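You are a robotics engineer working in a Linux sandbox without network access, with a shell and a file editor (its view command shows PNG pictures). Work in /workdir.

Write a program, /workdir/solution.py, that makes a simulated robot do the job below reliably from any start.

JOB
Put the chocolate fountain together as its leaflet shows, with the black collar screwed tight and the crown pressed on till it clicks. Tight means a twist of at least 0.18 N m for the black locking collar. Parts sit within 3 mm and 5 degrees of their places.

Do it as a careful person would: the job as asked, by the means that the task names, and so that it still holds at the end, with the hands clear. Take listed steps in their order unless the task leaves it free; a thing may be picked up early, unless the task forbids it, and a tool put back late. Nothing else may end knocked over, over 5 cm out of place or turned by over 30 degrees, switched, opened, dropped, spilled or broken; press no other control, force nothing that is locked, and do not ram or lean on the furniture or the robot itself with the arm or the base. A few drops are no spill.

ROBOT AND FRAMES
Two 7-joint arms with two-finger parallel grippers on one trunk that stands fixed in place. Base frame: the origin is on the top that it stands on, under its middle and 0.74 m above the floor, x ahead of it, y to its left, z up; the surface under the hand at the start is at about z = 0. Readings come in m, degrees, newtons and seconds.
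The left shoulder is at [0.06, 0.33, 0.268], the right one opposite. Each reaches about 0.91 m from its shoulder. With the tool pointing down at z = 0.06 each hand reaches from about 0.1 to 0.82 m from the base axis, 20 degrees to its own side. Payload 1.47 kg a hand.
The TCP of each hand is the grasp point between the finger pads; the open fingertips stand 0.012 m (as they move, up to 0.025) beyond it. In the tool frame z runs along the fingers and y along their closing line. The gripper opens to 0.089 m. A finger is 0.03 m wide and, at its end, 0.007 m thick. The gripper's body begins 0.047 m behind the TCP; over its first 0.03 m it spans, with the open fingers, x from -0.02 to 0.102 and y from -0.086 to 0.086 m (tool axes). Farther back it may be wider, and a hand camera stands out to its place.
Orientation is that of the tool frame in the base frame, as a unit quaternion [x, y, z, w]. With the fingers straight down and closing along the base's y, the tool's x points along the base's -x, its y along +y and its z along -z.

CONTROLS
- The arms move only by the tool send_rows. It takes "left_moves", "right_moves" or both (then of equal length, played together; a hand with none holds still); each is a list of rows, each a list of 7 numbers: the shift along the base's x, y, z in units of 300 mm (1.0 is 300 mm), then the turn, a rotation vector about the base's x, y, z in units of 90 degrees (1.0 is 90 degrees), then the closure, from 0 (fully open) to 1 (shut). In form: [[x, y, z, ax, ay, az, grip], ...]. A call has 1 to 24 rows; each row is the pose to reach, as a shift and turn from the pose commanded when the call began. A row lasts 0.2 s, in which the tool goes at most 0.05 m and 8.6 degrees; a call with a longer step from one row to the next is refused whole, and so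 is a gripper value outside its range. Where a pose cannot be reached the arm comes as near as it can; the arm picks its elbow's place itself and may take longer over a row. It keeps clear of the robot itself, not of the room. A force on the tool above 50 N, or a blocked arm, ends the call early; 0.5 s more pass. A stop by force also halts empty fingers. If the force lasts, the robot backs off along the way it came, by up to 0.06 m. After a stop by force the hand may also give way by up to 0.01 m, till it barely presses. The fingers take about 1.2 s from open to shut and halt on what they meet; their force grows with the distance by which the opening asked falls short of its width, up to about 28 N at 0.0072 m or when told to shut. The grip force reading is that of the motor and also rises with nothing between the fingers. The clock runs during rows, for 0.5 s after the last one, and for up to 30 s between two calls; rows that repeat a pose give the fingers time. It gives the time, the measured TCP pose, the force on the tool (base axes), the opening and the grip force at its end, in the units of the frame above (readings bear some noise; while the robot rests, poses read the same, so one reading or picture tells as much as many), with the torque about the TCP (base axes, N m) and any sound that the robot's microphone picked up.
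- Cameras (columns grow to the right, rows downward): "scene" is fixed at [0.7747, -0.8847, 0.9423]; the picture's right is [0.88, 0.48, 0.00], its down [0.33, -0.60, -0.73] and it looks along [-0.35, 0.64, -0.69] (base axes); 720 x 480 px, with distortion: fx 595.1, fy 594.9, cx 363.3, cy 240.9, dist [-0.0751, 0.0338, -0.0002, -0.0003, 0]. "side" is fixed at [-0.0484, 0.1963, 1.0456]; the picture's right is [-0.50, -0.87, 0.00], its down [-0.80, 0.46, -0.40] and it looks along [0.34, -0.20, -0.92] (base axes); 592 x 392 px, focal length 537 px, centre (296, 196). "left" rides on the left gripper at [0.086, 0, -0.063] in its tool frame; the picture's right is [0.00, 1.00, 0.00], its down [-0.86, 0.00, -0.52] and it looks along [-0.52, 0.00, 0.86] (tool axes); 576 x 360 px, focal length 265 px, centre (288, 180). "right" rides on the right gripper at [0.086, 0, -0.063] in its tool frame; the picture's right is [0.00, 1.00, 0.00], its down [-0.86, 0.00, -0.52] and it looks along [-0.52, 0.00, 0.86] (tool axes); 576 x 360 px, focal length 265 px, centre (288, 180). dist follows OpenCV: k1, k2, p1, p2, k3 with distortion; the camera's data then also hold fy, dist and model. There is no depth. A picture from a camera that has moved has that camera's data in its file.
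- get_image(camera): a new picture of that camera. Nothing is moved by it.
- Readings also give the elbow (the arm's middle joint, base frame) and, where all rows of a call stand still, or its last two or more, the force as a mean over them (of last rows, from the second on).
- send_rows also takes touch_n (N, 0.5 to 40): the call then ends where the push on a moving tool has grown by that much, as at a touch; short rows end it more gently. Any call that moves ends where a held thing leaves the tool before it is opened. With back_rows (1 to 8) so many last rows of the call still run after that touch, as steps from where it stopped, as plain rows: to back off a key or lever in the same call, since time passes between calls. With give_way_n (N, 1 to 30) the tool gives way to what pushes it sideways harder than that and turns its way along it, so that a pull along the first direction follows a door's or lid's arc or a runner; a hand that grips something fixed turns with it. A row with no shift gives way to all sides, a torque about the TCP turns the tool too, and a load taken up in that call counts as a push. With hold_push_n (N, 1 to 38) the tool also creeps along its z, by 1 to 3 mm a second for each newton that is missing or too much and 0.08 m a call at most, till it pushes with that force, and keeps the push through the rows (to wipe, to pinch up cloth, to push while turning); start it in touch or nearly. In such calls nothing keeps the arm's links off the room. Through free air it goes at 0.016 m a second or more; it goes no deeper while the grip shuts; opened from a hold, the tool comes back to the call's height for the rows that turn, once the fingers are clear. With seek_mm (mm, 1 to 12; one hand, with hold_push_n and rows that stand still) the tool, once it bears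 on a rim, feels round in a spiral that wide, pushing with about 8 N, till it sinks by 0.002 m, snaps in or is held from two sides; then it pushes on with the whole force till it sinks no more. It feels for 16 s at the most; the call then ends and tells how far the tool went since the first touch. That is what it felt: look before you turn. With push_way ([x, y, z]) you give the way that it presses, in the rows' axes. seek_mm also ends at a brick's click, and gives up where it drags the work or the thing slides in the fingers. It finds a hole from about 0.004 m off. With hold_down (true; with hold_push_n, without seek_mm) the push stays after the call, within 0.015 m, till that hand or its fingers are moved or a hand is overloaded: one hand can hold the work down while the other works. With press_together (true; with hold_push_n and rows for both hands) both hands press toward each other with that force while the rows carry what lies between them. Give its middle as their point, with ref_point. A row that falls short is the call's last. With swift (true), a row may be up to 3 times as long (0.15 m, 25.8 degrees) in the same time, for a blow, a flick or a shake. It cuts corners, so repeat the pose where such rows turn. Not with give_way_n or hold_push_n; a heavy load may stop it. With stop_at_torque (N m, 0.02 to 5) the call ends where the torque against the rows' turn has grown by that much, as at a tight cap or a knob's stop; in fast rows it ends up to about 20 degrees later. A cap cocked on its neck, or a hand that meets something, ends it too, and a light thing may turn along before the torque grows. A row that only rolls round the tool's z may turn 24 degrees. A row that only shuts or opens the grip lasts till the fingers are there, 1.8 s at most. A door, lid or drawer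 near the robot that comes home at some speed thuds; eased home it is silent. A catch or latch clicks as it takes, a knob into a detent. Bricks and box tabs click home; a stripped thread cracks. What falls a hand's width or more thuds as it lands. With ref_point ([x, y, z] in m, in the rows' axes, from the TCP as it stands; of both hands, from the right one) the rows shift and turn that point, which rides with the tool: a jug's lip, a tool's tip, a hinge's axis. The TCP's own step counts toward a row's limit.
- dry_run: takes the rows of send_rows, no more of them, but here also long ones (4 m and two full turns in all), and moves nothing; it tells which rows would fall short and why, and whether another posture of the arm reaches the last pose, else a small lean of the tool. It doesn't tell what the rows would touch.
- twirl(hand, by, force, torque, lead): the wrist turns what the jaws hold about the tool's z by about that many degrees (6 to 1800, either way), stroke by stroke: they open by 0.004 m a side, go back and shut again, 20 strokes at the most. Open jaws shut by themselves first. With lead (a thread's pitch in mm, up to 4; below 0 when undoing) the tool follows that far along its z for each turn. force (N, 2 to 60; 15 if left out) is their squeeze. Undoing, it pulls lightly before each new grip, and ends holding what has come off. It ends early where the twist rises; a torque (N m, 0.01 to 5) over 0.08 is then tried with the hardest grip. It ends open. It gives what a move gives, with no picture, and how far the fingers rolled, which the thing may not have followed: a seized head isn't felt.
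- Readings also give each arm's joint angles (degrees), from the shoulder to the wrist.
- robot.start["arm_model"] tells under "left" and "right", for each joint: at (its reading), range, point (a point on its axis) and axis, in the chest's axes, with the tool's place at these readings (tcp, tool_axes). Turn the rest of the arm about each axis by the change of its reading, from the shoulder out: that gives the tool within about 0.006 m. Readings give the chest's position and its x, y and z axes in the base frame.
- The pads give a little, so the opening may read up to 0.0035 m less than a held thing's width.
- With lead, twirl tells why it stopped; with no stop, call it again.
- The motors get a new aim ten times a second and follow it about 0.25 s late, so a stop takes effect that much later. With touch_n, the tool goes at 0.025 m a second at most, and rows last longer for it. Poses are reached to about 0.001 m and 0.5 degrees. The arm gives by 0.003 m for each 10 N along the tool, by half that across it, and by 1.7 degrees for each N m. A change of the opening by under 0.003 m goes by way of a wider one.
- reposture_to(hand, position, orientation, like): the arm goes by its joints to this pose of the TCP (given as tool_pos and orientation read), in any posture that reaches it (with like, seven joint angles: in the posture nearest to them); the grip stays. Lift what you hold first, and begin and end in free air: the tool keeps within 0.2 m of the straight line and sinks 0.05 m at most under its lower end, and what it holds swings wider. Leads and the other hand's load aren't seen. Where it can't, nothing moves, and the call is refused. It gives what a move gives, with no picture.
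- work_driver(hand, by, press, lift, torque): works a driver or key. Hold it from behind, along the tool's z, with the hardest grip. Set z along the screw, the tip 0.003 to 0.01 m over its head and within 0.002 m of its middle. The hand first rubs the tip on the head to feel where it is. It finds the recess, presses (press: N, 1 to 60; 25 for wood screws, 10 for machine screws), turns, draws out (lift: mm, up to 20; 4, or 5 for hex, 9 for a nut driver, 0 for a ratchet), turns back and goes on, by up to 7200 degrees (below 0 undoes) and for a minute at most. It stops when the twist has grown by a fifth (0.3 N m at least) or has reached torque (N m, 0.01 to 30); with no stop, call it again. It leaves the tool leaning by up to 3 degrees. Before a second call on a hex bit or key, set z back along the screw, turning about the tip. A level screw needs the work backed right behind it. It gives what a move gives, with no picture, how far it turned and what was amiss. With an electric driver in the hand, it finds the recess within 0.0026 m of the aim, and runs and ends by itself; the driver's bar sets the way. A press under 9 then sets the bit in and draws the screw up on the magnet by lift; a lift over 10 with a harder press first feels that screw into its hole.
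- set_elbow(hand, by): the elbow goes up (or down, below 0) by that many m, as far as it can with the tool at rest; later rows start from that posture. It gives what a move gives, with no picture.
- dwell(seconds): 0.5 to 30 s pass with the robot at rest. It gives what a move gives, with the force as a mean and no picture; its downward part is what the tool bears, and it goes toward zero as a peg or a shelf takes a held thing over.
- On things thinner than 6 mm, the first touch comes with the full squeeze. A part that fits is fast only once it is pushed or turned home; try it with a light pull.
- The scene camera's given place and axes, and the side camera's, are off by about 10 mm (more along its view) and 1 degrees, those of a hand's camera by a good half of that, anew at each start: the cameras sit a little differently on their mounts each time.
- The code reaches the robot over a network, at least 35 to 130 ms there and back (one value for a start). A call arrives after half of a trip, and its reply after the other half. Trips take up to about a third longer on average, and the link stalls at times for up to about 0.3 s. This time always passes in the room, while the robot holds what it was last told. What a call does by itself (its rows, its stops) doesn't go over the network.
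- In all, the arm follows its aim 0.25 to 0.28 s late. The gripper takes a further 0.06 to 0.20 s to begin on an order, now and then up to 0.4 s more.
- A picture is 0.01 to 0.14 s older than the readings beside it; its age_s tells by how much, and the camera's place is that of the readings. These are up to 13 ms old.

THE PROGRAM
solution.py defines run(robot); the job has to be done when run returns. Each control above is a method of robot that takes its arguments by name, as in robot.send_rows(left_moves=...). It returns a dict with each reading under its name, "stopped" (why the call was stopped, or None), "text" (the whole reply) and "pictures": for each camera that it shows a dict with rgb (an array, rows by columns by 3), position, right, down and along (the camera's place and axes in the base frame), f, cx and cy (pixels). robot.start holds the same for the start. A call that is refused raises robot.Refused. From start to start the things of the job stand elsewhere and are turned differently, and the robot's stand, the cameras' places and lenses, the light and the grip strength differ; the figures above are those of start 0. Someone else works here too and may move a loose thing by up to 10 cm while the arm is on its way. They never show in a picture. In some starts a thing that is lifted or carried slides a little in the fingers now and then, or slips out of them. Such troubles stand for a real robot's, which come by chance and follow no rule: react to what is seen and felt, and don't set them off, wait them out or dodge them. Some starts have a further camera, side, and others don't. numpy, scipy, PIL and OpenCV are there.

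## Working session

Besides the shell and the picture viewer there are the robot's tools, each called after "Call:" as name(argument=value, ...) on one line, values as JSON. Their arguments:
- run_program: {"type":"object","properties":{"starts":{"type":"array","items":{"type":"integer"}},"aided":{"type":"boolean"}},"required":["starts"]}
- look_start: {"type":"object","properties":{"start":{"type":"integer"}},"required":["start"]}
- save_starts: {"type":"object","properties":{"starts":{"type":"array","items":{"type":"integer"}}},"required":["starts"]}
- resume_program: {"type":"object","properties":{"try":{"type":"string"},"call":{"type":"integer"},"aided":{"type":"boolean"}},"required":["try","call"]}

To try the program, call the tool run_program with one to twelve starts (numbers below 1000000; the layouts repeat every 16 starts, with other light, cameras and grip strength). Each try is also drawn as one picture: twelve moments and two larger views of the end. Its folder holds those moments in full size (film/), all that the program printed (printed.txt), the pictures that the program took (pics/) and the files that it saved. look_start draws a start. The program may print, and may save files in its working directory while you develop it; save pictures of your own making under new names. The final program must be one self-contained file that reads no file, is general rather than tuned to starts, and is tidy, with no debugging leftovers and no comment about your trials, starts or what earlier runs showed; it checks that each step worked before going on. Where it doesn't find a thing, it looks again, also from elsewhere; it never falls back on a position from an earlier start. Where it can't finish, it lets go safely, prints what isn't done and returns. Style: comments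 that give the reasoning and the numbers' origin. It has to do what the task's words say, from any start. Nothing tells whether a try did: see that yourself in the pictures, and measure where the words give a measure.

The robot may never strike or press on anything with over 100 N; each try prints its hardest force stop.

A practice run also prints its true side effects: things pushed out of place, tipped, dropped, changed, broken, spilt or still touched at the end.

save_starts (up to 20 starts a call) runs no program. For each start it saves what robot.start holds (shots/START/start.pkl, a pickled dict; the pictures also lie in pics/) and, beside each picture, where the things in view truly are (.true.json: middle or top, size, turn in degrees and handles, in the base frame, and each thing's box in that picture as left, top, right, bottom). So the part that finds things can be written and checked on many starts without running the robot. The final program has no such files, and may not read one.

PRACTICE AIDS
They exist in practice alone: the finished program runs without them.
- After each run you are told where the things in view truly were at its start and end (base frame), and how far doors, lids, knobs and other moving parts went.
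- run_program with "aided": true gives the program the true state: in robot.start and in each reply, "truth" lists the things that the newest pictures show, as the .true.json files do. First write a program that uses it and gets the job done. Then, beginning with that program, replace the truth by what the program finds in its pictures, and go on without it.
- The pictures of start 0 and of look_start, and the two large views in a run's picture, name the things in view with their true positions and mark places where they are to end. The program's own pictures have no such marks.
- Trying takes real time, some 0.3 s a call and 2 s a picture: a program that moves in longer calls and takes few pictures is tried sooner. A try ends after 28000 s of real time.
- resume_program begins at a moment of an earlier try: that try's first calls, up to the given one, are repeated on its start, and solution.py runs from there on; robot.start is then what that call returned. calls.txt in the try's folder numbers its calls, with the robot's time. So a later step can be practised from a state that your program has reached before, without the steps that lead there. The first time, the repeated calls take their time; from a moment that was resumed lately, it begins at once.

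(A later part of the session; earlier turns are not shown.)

Call:
run_program(starts=[127,129,137,139,140,141,142,143,144,145,146,147], aided=true)

```text
start 127: the program ran to its end; ended at 678 s after 328 calls; force stops 0; side effects: none; picture: runs/048_start127/film.png
truly, at the start (base frame, m): red sealing ring middle [0.27, 0.077, 0.019], turned -90.0 degrees; steel chocolate basin middle [0.43, 0.152, 0.026], turned -90.0 degrees; cream auger middle [0.275, -0.158, 0.073], turned -90.0 degrees; stepped steel tower middle [0.221, -0.245, 0.084], turned -20.0 degrees; large steel tier middle [0.45, -0.223, 0.025], turned -90.0 degrees; medium steel tier middle [0.445, -0.376, 0.024], turned -90.0 degrees; small steel tier middle [0.238, -0.375, 0.023], turned -175.0 degrees; black locking collar middle [0.155, -0.133, 0.008], turned -34.0 degrees; brown crown cup middle [0.172, 0.056, 0.012], turned -83.0 degrees; chocolate fountain base middle [0.38, -0.048, 0.069], turned -90.0 degrees; teal fountain board middle [0.375, -0.048, 0.011], turned -90.0 degrees; chocolate fountain leaflet middle [0.644, -0.048, 0.133], turned -90.0 degrees
truly, at the end (base frame, m): red sealing ring middle [0.385, -0.048, 0.087], turned -127.0 degrees; steel chocolate basin middle [0.385, -0.047, 0.106], turned -90.0 degrees; cream auger middle [0.385, -0.047, 0.173], turned -57.0 degrees; stepped steel tower middle [0.386, -0.047, 0.168], turned -80.0 degrees; large steel tier middle [0.386, -0.047, 0.138], turned -76.0 degrees; medium steel tier middle [0.386, -0.047, 0.177], turned -53.0 degrees; small steel tier middle [0.386, -0.048, 0.212], turned -177.0 degrees; black locking collar middle [0.385, -0.048, 0.1], turned -27.0 degrees; brown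 crown cup middle [0.386, -0.047, 0.243], turned -118.0 degrees
While fitting the medium tier: the part slipped out of the fingers.
While fitting the small tier: the part slipped out of the fingers.
The fountain is put together: the collar is tight and the crown has clicked.

start 129: the program ran to its end; ended at 746 s after 362 calls; force stops 0; side effects: choc crown is still touched; picture: runs/048_start129/film.png
truly, at the start (base frame, m): red sealing ring middle [0.22, 0.177, 0.019], turned -90.0 degrees; steel chocolate basin middle [0.38, 0.252, 0.026], turned -90.0 degrees; cream auger middle [0.225, -0.058, 0.073], turned -90.0 degrees; stepped steel tower middle [0.026, -0.071, 0.021], turned -94.0 degrees; large steel tier middle [0.4, -0.123, 0.025], turned -90.0 degrees; medium steel tier middle [0.395, -0.276, 0.024], turned -90.0 degrees; small steel tier middle [0.15, -0.178, 0.021], turned 94.0 degrees; black locking collar middle [0.041, 0.209, 0.008], turned 65.0 degrees; brown crown cup middle [0.187, 0.067, 0.021], turned 78.0 degrees; chocolate fountain base middle [0.33, 0.052, 0.069], turned -90.0 degrees; teal fountain board middle [0.325, 0.052, 0.011], turned -90.0 degrees; chocolate fountain leaflet middle [0.594, 0.052, 0.133], turned -90.0 degrees
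truly, at the end (base frame, m): red sealing ring middle [0.335, 0.051, 0.087], turned -122.0 degrees; steel chocolate basin middle [0.335, 0.052, 0.106], turned -104.0 degrees; cream auger middle [0.335, 0.051, 0.173], turned -135.0 degrees; stepped steel tower middle [0.334, 0.051, 0.168], turned -136.0 degrees; large steel tier middle [0.334, 0.052, 0.138], turned -60.0 degrees; medium steel tier middle [0.334, 0.051, 0.177], turned -108.0 degrees; small steel tier middle [0.334, 0.051, 0.212], turned 113.0 degrees; black locking collar middle [0.335, 0.051, 0.1], turned 19.0 degrees; brown crown cup middle [0.334, 0.051, 0.242], turned 60.0 degrees; chocolate fountain base middle [0.33, 0.051, 0.069], turned -91.0 degrees; teal fountain board middle [0.325, 0.052, 0.011], turned -90.0 degrees; chocolate fountain leaflet middle [0.594, 0.052, 0.133], turned -90.0 degrees
While fitting the basin: the basin sags in the fingers.
CRASH

start 137: the program ran to its end; ended at 664 s after 325 calls; force stops 0; side effects: none; picture: runs/048_start137/film.png
truly, at the start (base frame, m): red sealing ring middle [0.27, 0.127, 0.019], turned -90.0 degrees; steel chocolate basin middle [0.43, 0.202, 0.026], turned -90.0 degrees; cream auger middle [0.275, -0.108, 0.073], turned -90.0 degrees; stepped steel tower middle [0.109, -0.118, 0.022], turned -102.0 degrees; large steel tier middle [0.45, -0.173, 0.025], turned -90.0 degrees; medium steel tier middle [0.445, -0.326, 0.024], turned -90.0 degrees; small steel tier middle [0.189, -0.071, 0.02], turned -69.0 degrees; black locking collar middle [0.184, 0.144, 0.008], turned -130.0 degrees; brown crown cup middle [0.213, 0.299, 0.021], turned 124.0 degrees; chocolate fountain base middle [0.38, 0.002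, 0.069], turned -90.0 degrees; teal fountain board middle [0.375, 0.002, 0.011], turned -90.0 degrees; chocolate fountain leaflet middle [0.644, 0.002, 0.133], turned -90.0 degrees
truly, at the end (base frame, m): red sealing ring middle [0.385, 0.002, 0.087], turned -121.0 degrees; steel chocolate basin middle [0.385, 0.003, 0.106], turned -91.0 degrees; cream auger middle [0.384, 0.002, 0.173], turned -27.0 degrees; stepped steel tower middle [0.385, 0.003, 0.168], turned 11.0 degrees; large steel tier middle [0.385, 0.002, 0.138], turned -59.0 degrees; medium steel tier middle [0.386, 0.002, 0.177], turned -75.0 degrees; small steel tier middle [0.385, 0.002, 0.212], turned -10.0 degrees; black locking collar middle [0.385, 0.002, 0.1], turned -177.0 degrees; brown crown cup middle [0.385, 0.003, 0.243], turned 139.0 degrees
While fitting the basin: the basin sags in the fingers.
While fitting the auger: a stunt.
The fountain is put together: the collar is tight and the crown has clicked.

start 139: the program ran to its end; ended at 678 s after 336 calls; force stops 0; side effects: choc crown is still touched; picture: runs/048_start139/film.png
truly, at the start (base frame, m): red sealing ring middle [0.27, 0.077, 0.019], turned -90.0 degrees; steel chocolate basin middle [0.43, 0.152, 0.026], turned -90.0 degrees; cream auger middle [0.275, -0.158, 0.073], turned -90.0 degrees; stepped steel tower middle [0.252, -0.38, 0.084], turned -126.0 degrees; large steel tier middle [0.45, -0.223, 0.025], turned -90.0 degrees; medium steel tier middle [0.445, -0.376, 0.024], turned -90.0 degrees; small steel tier middle [0.181, -0.057, 0.019], turned 171.0 degrees; black locking collar middle [0.123, 0.106, 0.008], turned -63.0 degrees; brown crown cup middle [0.196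, 0.253, 0.017], turned 3.0 degrees; chocolate fountain base middle [0.38, -0.048, 0.069], turned -90.0 degrees; teal fountain board middle [0.375, -0.048, 0.011], turned -90.0 degrees; chocolate fountain leaflet middle [0.644, -0.048, 0.133], turned -90.0 degrees
truly, at the end (base frame, m): red sealing ring middle [0.384, -0.048, 0.087], turned -136.0 degrees; steel chocolate basin middle [0.385, -0.047, 0.106], turned -106.0 degrees; cream auger middle [0.385, -0.047, 0.173], turned -120.0 degrees; stepped steel tower middle [0.386, -0.047, 0.168], turned -35.0 degrees; large steel tier middle [0.386, -0.047, 0.138], turned -76.0 degrees; medium steel tier middle [0.386, -0.048, 0.177], turned -77.0 degrees; small steel tier middle [0.386, -0.047, 0.212], turned -145.0 degrees; black locking collar middle [0.385, -0.048, 0.1], turned -139.0 degrees; brown crown cup middle [0.386, -0.048, 0.242], turned -15.0 degrees; chocolate fountain base middle [0.38, -0.048, 0.069], turned -90.0 degrees; teal fountain board middle [0.375, -0.048, 0.011], turned -90.0 degrees; chocolate fountain leaflet middle [0.644, -0.048, 0.133], turned -90.0 degrees
While fitting the auger: a stunt.
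CRASH

start 140: the program ran to its end; ended at 805 s after 399 calls; force stops 0; side effects: choc crown is still touched; picture: runs/048_start140/film.png
truly, at the start (base frame, m): red sealing ring middle [0.27, 0.127, 0.019], turned -90.0 degrees; steel chocolate basin middle [0.43, 0.202, 0.026], turned -90.0 degrees; cream auger middle [0.275, -0.108, 0.073], turned -90.0 degrees; stepped steel tower middle [0.078, -0.073, 0.021], turned 83.0 degrees; large steel tier middle [0.45, -0.173, 0.025], turned -90.0 degrees; medium steel tier middle [0.445, -0.326, 0.024], turned -90.0 degrees; small steel tier middle [0.197, -0.281, 0.021], turned 66.0 degrees; black locking collar middle [0.166, -0.017, 0.008], turned -95.0 degrees; brown crown cup middle [0.219, 0.238, 0.021], turned -22.0 degrees; chocolate fountain base middle [0.38, 0.002, 0.069], turned -90.0 degrees; teal fountain board middle [0.375, 0.002, 0.011], turned -90.0 degrees; chocolate fountain leaflet middle [0.645, 0.03, 0.133], turned -90.0 degrees
truly, at the end (base frame, m): red sealing ring middle [0.386, 0.002, 0.087], turned -121.0 degrees; steel chocolate basin middle [0.385, 0.003, 0.106], turned -106.0 degrees; cream auger middle [0.385, 0.002, 0.173], turned -59.0 degrees; stepped steel tower middle [0.385, 0.003, 0.168], turned -146.0 degrees; large steel tier middle [0.385, 0.004, 0.138], turned -78.0 degrees; medium steel tier middle [0.385, 0.003, 0.177], turned -70.0 degrees; small steel tier middle [0.385, 0.003, 0.212], turned 53.0 degrees; brown crown cup middle [0.385, 0.003, 0.242], turned -97.0 degrees; chocolate fountain base middle [0.38, 0.002, 0.069], turned -90.0 degrees; teal fountain board middle [0.375, 0.002, 0.011], turned -90.0 degrees;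 chocolate fountain leaflet middle [0.645, 0.03, 0.133], turned -90.0 degrees
While fitting the tower: the part slipped out of the fingers.
While fitting the medium tier: the part slipped out of the fingers.
While fitting the medium tier: the part slipped out of the fingers.
While fitting the medium tier: the fingers closed to 0 mm on the medium tier.
CRASH

start 141: the program ran to its end; ended at 705 s after 349 calls; force stops 0; side effects: choc crown is still touched; picture: runs/048_start141/film.png
truly, at the start (base frame, m): red sealing ring middle [0.27, 0.127, 0.019], turned -90.0 degrees; steel chocolate basin middle [0.43, 0.202, 0.026], turned -90.0 degrees; cream auger middle [0.275, -0.108, 0.073], turned -90.0 degrees; stepped steel tower middle [0.066, -0.183, 0.022], turned 96.0 degrees; large steel tier middle [0.45, -0.173, 0.025], turned -90.0 degrees; medium steel tier middle [0.445, -0.326, 0.024], turned -90.0 degrees; small steel tier middle [0.234, -0.319, 0.023], turned 167.0 degrees; black locking collar middle [0.245, 0.23, 0.017], turned -49.0 degrees; brown crown cup middle [0.239, 0.369, 0.021], turned 2.0 degrees; chocolate fountain base middle [0.38, 0.002, 0.069], turned -90.0 degrees; teal fountain board middle [0.375, 0.002, 0.011], turned -90.0 degrees; chocolate fountain leaflet middle [0.644, 0.002, 0.133], turned -90.0 degrees
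truly, at the end (base frame, m): red sealing ring middle [0.385, 0.003, 0.087], turned -121.0 degrees; steel chocolate basin middle [0.385, 0.003, 0.106], turned -92.0 degrees; cream auger middle [0.384, 0.002, 0.173], turned 15.0 degrees; stepped steel tower middle [0.383, 0.002, 0.168], turned -111.0 degrees; large steel tier middle [0.383, 0.002, 0.139], turned -75.0 degrees; medium steel tier middle [0.383, 0.002, 0.177], turned -75.0 degrees; small steel tier middle [0.382, 0.002, 0.212], turned 106.0 degrees; black locking collar middle [0.385, 0.002, 0.1], turned -3.0 degrees; brown crown cup middle [0.383, 0.002, 0.242], turned 62.0 degrees; chocolate fountain base middle [0.38, 0.002, 0.069], turned -90.0 degrees; teal fountain board middle [0.375, 0.002, 0.011], turned -90.0 degrees; chocolate fountain leaflet middle [0.644, 0.002, 0.133], turned -90.0 degrees
While fitting the auger: a stunt.
CRASH

start 142: the program ran to its end; ended at 723 s after 356 calls; force stops 0; side effects: choc crown is still touched; picture: runs/048_start142/film.png
truly, at the start (base frame, m): red sealing ring middle [0.22, 0.177, 0.019], turned -90.0 degrees; steel chocolate basin middle [0.38, 0.252, 0.026], turned -90.0 degrees; cream auger middle [0.225, -0.058, 0.073], turned -90.0 degrees; stepped steel tower middle [0.033, -0.141, 0.021], turned 94.0 degrees; large steel tier middle [0.4, -0.123, 0.025], turned -90.0 degrees; medium steel tier middle [0.395, -0.276, 0.024], turned -90.0 degrees; small steel tier middle [0.185, -0.287, 0.023], turned -62.0 degrees; black locking collar middle [0.109, 0.066, 0.008], turned -151.0 degrees; brown crown cup middle [0.151, 0.254, 0.019], turned 83.0 degrees; chocolate fountain base middle [0.33, 0.052,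 0.069], turned -90.0 degrees; teal fountain board middle [0.325, 0.052, 0.011], turned -90.0 degrees; chocolate fountain leaflet middle [0.599, 0.047, 0.133], turned -90.0 degrees
truly, at the end (base frame, m): red sealing ring middle [0.335, 0.051, 0.087], turned -121.0 degrees; steel chocolate basin middle [0.336, 0.051, 0.106], turned -91.0 degrees; cream auger middle [0.335, 0.051, 0.173], turned -57.0 degrees; stepped steel tower middle [0.334, 0.052, 0.168], turned -132.0 degrees; large steel tier middle [0.334, 0.052, 0.138], turned -91.0 degrees; medium steel tier middle [0.335, 0.052, 0.177], turned -61.0 degrees; small steel tier middle [0.334, 0.052, 0.212], turned -47.0 degrees; black locking collar middle [0.335, 0.051, 0.1], turned 165.0 degrees; brown crown cup middle [0.335, 0.051, 0.245], turned 70.0 degrees; chocolate fountain base middle [0.33, 0.052, 0.069], turned -91.0 degrees; teal fountain board middle [0.325, 0.052, 0.011], turned -90.0 degrees; chocolate fountain leaflet middle [0.599, 0.047, 0.133], turned -90.0 degrees
While fitting the basin: the basin sags in the fingers.
While fitting the medium tier: the medium tier is not where it was.
CRASH

start 143: the program ran to its end; ended at 648 s after 317 calls; force stops 0; side effects: choc crown is still touched; picture: runs/048_start143/film.png
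truly, at the start (base frame, m): red sealing ring middle [0.27, 0.077, 0.019], turned -90.0 degrees; steel chocolate basin middle [0.43, 0.152, 0.026], turned -90.0 degrees; cream auger middle [0.275, -0.158, 0.073], turned -90.0 degrees; stepped steel tower middle [0.221, -0.245, 0.084], turned -20.0 degrees; large steel tier middle [0.45, -0.223, 0.025], turned -90.0 degrees; medium steel tier middle [0.445, -0.376, 0.024], turned -90.0 degrees; small steel tier middle [0.238, -0.375, 0.023], turned -175.0 degrees; black locking collar middle [0.155, -0.133, 0.008], turned -34.0 degrees; brown crown cup middle [0.172, 0.056, 0.012], turned -83.0 degrees; chocolate fountain base middle [0.38, -0.048, 0.069], turned -90.0 degrees; teal fountain board middle [0.375, -0.048, 0.011], turned -90.0 degrees; chocolate fountain leaflet middle [0.644, -0.048, 0.133], turned -90.0 degrees
truly, at the end (base frame, m): red sealing ring middle [0.386, -0.049, 0.087], turned -136.0 degrees; steel chocolate basin middle [0.385, -0.047, 0.106], turned -107.0 degrees; cream auger middle [0.385, -0.048, 0.173], turned -75.0 degrees; stepped steel tower middle [0.385, -0.047, 0.168], turned -80.0 degrees; large steel tier middle [0.385, -0.047, 0.138], turned -75.0 degrees; medium steel tier middle [0.385, -0.047, 0.177], turned -73.0 degrees; small steel tier middle [0.385, -0.047, 0.212], turned 132.0 degrees; black locking collar middle [0.385, -0.048, 0.1], turned -34.0 degrees; brown crown cup middle [0.386, -0.049, 0.249], turned -129.0 degrees; chocolate fountain base middle [0.38, -0.048, 0.069], turned -91.0 degrees; teal fountain board middle [0.375, -0.048, 0.011], turned -90.0 degrees; chocolate fountain leaflet middle [0.644, -0.048, 0.133], turned -90.0 degrees
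While fitting the collar: neither arm can take the collar from where it lies.
CRASH

start 144: the program ran to its end; ended at 581 s after 288 calls; force stops 0; side effects: none; picture: runs/048_start144/film.png
truly, at the start (base frame, m): red sealing ring middle [0.27, 0.127, 0.019], turned -90.0 degrees; steel chocolate basin middle [0.43, 0.202, 0.026], turned -90.0 degrees; cream auger middle [0.275, -0.108, 0.073], turned -90.0 degrees; stepped steel tower middle [0.075, -0.118, 0.021], turned 91.0 degrees; large steel tier middle [0.45, -0.173, 0.025], turned -90.0 degrees; medium steel tier middle [0.445, -0.326, 0.024], turned -90.0 degrees; small steel tier middle [0.3, -0.313, 0.023], turned -90.0 degrees; black locking collar middle [0.195, 0.092, 0.012], turned 161.0 degrees; brown crown cup middle [0.231, 0.368, 0.021], turned -109.0 degrees; chocolate fountain base middle [0.38, 0.002, 0.069], turned -90.0 degrees; chocolate fountain leaflet middle [0.644, 0.002, 0.133], turned -90.0 degrees; teal fountain board middle [0.375, 0.002, 0.011], turned -90.0 degrees
truly, at the end (base frame, m): red sealing ring middle [0.386, 0.002, 0.087], turned -121.0 degrees; steel chocolate basin middle [0.386, 0.003, 0.106], turned -107.0 degrees; cream auger middle [0.385, 0.002, 0.173], turned -38.0 degrees; stepped steel tower middle [0.385, 0.001, 0.168], turned -176.0 degrees; large steel tier middle [0.385, 0.001, 0.138], turned -79.0 degrees; medium steel tier middle [0.385, 0.001, 0.177], turned -75.0 degrees; small steel tier middle [0.385, 0.001, 0.212], turned -134.0 degrees; black locking collar middle [0.385, 0.002, 0.1], turned 119.0 degrees; brown crown cup middle [0.385, 0.001, 0.243], turned -64.0 degrees
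The fountain is put together: the collar is tight and the crown has clicked.

start 145: the program ran to its end; ended at 923 s after 442 calls; force stops 0; side effects: choc crown is still touched; picture: runs/048_start145/film.png
truly, at the start (base frame, m): red sealing ring middle [0.22, 0.177, 0.019], turned -90.0 degrees; steel chocolate basin middle [0.38, 0.252, 0.026], turned -90.0 degrees; cream auger middle [0.225, -0.058, 0.073], turned -90.0 degrees; stepped steel tower middle [0.026, -0.071, 0.021], turned -94.0 degrees; large steel tier middle [0.4, -0.123, 0.025], turned -90.0 degrees; medium steel tier middle [0.395, -0.276, 0.024], turned -90.0 degrees; small steel tier middle [0.15, -0.178, 0.021], turned 94.0 degrees; black locking collar middle [0.041, 0.209, 0.008], turned 65.0 degrees; brown crown cup middle [0.187, 0.067, 0.021], turned 78.0 degrees; chocolate fountain base middle [0.33, 0.052, 0.069], turned -90.0 degrees; teal fountain board middle [0.325, 0.052, 0.011], turned -90.0 degrees; chocolate fountain leaflet middle [0.594, 0.052, 0.133], turned -90.0 degrees
truly, at the end (base frame, m): red sealing ring middle [0.335, 0.052, 0.087], turned -123.0 degrees; steel chocolate basin middle [0.335, 0.053, 0.106], turned -94.0 degrees; cream auger middle [0.335, 0.052, 0.173], turned -82.0 degrees; stepped steel tower middle [0.334, 0.052, 0.168], turned -93.0 degrees; large steel tier middle [0.333, 0.052, 0.138], turned -63.0 degrees; medium steel tier middle [0.334, 0.052, 0.177], turned -90.0 degrees; small steel tier middle [0.334, 0.052, 0.212], turned 142.0 degrees; black locking collar middle [0.335, 0.052, 0.1], turned -71.0 degrees; brown crown cup middle [0.334, 0.052, 0.242], turned 149.0 degrees; chocolate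 fountain base middle [0.33, 0.052, 0.069], turned -92.0 degrees; teal fountain board middle [0.325, 0.052, 0.011], turned -90.0 degrees; chocolate fountain leaflet middle [0.594, 0.052, 0.133], turned -90.0 degrees
While fitting the basin: the basin sags in the fingers.
While fitting the tower: the part slipped out of the fingers.
While fitting the small tier: the small tier is not where it was.
While fitting the crown: the part slipped out of the fingers.
CRASH

start 146: the program ran to its end; ended at 703 s after 350 calls; force stops 0; side effects: choc crown is still touched; picture: runs/048_start146/film.png
truly, at the start (base frame, m): red sealing ring middle [0.22, 0.127, 0.019], turned -90.0 degrees; steel chocolate basin middle [0.38, 0.202, 0.026], turned -90.0 degrees; cream auger middle [0.225, -0.108, 0.073], turned -90.0 degrees; stepped steel tower middle [0.123, 0.012, 0.075], turned 82.0 degrees; large steel tier middle [0.4, -0.173, 0.025], turned -90.0 degrees; medium steel tier middle [0.154, -0.197, 0.023], turned 173.0 degrees; small steel tier middle [0.182, -0.356, 0.023], turned 70.0 degrees; black locking collar middle [0.163, 0.369, 0.017], turned -173.0 degrees; brown crown cup middle [0.045, 0.174, 0.012], turned 41.0 degrees; chocolate fountain base middle [0.33, 0.002, 0.069], turned -90.0 degrees; teal fountain board middle [0.325, 0.002, 0.011], turned -90.0 degrees; chocolate fountain leaflet middle [0.594, 0.002, 0.133], turned -90.0 degrees
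truly, at the end (base frame, m): red sealing ring middle [0.334, 0.002, 0.087], turned -124.0 degrees; steel chocolate basin middle [0.334, 0.003, 0.106], turned -108.0 degrees; cream auger middle [0.334, 0.002, 0.173], turned -120.0 degrees; stepped steel tower middle [0.334, 0.002, 0.168], turned 36.0 degrees; large steel tier middle [0.333, 0.002, 0.138], turned -76.0 degrees; medium steel tier middle [0.334, 0.001, 0.177], turned -159.0 degrees; small steel tier middle [0.334, 0.002, 0.212], turned 40.0 degrees; black locking collar middle [0.334, 0.002, 0.1], turned 113.0 degrees; brown crown cup middle [0.334, 0.003, 0.242], turned -18.0 degrees; chocolate fountain base middle [0.329, 0.002, 0.069], turned -93.0 degrees; teal fountain board middle [0.325, 0.002, 0.011], turned -90.0 degrees; chocolate fountain leaflet middle [0.594, 0.002, 0.133], turned -90.0 degrees
While fitting the basin: the basin sags in the fingers.
While fitting the basin: the basin lies otherwise than it seemed.
CRASH

start 147: the program ran to its end; ended at 694 s after 351 calls; force stops 0; side effects: choc crown is still touched; picture: runs/048_start147/film.png
truly, at the start (base frame, m): red sealing ring middle [0.27, 0.127, 0.019], turned -90.0 degrees; steel chocolate basin middle [0.43, 0.202, 0.026], turned -90.0 degrees; cream auger middle [0.275, -0.108, 0.073], turned -90.0 degrees; stepped steel tower middle [0.212, -0.014, 0.084], turned 3.0 degrees; large steel tier middle [0.45, -0.173, 0.025], turned -90.0 degrees; medium steel tier middle [0.445, -0.326, 0.024], turned -90.0 degrees; small steel tier middle [0.195, -0.189, 0.021], turned -90.0 degrees; black locking collar middle [0.125, 0.075, 0.008], turned -129.0 degrees; brown crown cup middle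 [0.203, 0.355, 0.019], turned 119.0 degrees; chocolate fountain base middle [0.38, 0.002, 0.069], turned -90.0 degrees; teal fountain board middle [0.375, 0.002, 0.011], turned -90.0 degrees; chocolate fountain leaflet middle [0.644, 0.002, 0.133], turned -90.0 degrees
truly, at the end (base frame, m): red sealing ring middle [0.385, 0.003, 0.087], turned -123.0 degrees; steel chocolate basin middle [0.385, 0.003, 0.106], turned -108.0 degrees; cream auger middle [0.386, 0.003, 0.173], turned -150.0 degrees; stepped steel tower middle [0.386, 0.002, 0.168], turned 33.0 degrees; large steel tier middle [0.386, 0.003, 0.138], turned -74.0 degrees; medium steel tier middle [0.386, 0.003, 0.177], turned -89.0 degrees; small steel tier middle [0.386, 0.002, 0.212], turned -45.0 degrees; black locking collar middle [0.385, 0.002, 0.1], turned 156.0 degrees; brown crown cup middle [0.385, 0.002, 0.244], turned 164.0 degrees; chocolate fountain base middle [0.38, 0.003, 0.069], turned -92.0 degrees; teal fountain board middle [0.375, 0.002, 0.011], turned -90.0 degrees; chocolate fountain leaflet middle [0.644, 0.002, 0.133], turned -90.0 degrees
While fitting the basin: the basin sags in the fingers.
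While fitting the auger: a stunt.
CRASH
```

```bash
cd /workdir; grep -h -B7 -E "^[A-Za-z]*Error" runs/048_start129/log.txt | cut -c1-170; grep -h -E "^[A-Za-z]*Error" runs/048*/log.txt | sort | uniq -c; for s in 129 143 127; do grep -A22 "STUNT crown" runs/048_start$s/log.txt | grep -v -E "File|^    |track" | cut -c1-170 | head -16; done
```

```text
                             ~~~~~~~~~~~~~~~~~~~~^^^^^^^^^^
  File "solution.py", line 1626, in seat_goal
    pose = self.seat(name).moved(UP * LOOSE.get(name, 0))
           ~~~~~~~~~^^^^^^
  File "solution.py", line 1622, in seat
    return Pose([*self.room.parts["base"].p[:2], BOARD_TOP + SEATS[name]])
                                                             ~~~~~^^^^^^
KeyError: None
      9 KeyError: None
 701 1235    PRINT STUNT crown tilt
 707 1247    sank crown True off [-0.7 -0.3  5.4]
 709 1252      probe off [-0.5  0.   3.4] F [-0.1  0.5  0. ] T [-1.1  1.   1. ]
 712 1263    sank crown True off [-1.2  0.4 -5.8]
 712 1263    press right
 720 1290      . 347 send_rows right {} p [336.6  46.4 257.9] F [-1.4 -0.3 11.2] T [ 7. -9.  1.] gap 51.8   
 722 1294      . 348 send_rows right {} p [337.   47.2 257.9] F [-1.8 -1.1 13.5] T [ 7. -4.  0.] gap 51.8   
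 725 1303    shows crown #52 True m 0.40 at [335.6  50.8 245. ] tilt 0.0 ERR [1.6 0.8 3. ] dt -7
 725 1303    press_home
 736 1316      shows crown #53 False m 0.37 at [334.   51.6 245. ] tilt 0.0 ERR [0.  1.6 3. ] dt -7
 736 1316      confirm crown #53 True m 0.55 views 1 at [333.   50.9 239.3] tilt 6.5 ERR [-1.   0.9 -2.7] dt -1
 746 1342  Traceback (most recent call last):
 610 1135    PRINT STUNT crown tilt
 614 1143    sank crown True off [-0.9  1.8 11.6]
 616 1147      probe off [-0.3  0.7  9.4] F [ 0.2 -0.5  0.7] T [-2. -2.  5.]
 619 1156    sank crown True off [-1.  2. -4.]
 619 1156    press right
 628 1182      . 305 send_rows right {} p [387.  -50.5 256.8] F [-1.4 -0.6  9.5] T [6. 9. 0.] gap 53.0   
 632 1189    shows crown #49 True m 0.44 at [385.3 -49.1 245. ] tilt 0.0 ERR [ 0.3 -0.1  4. ] dt -6
 632 1189    press_home
 640 1198      shows crown #50 True m 0.42 at [385.7 -47.1 245. ] tilt 0.0 ERR [0.7 1.9 4. ] dt -6
 648 1211  Traceback (most recent call last):
```

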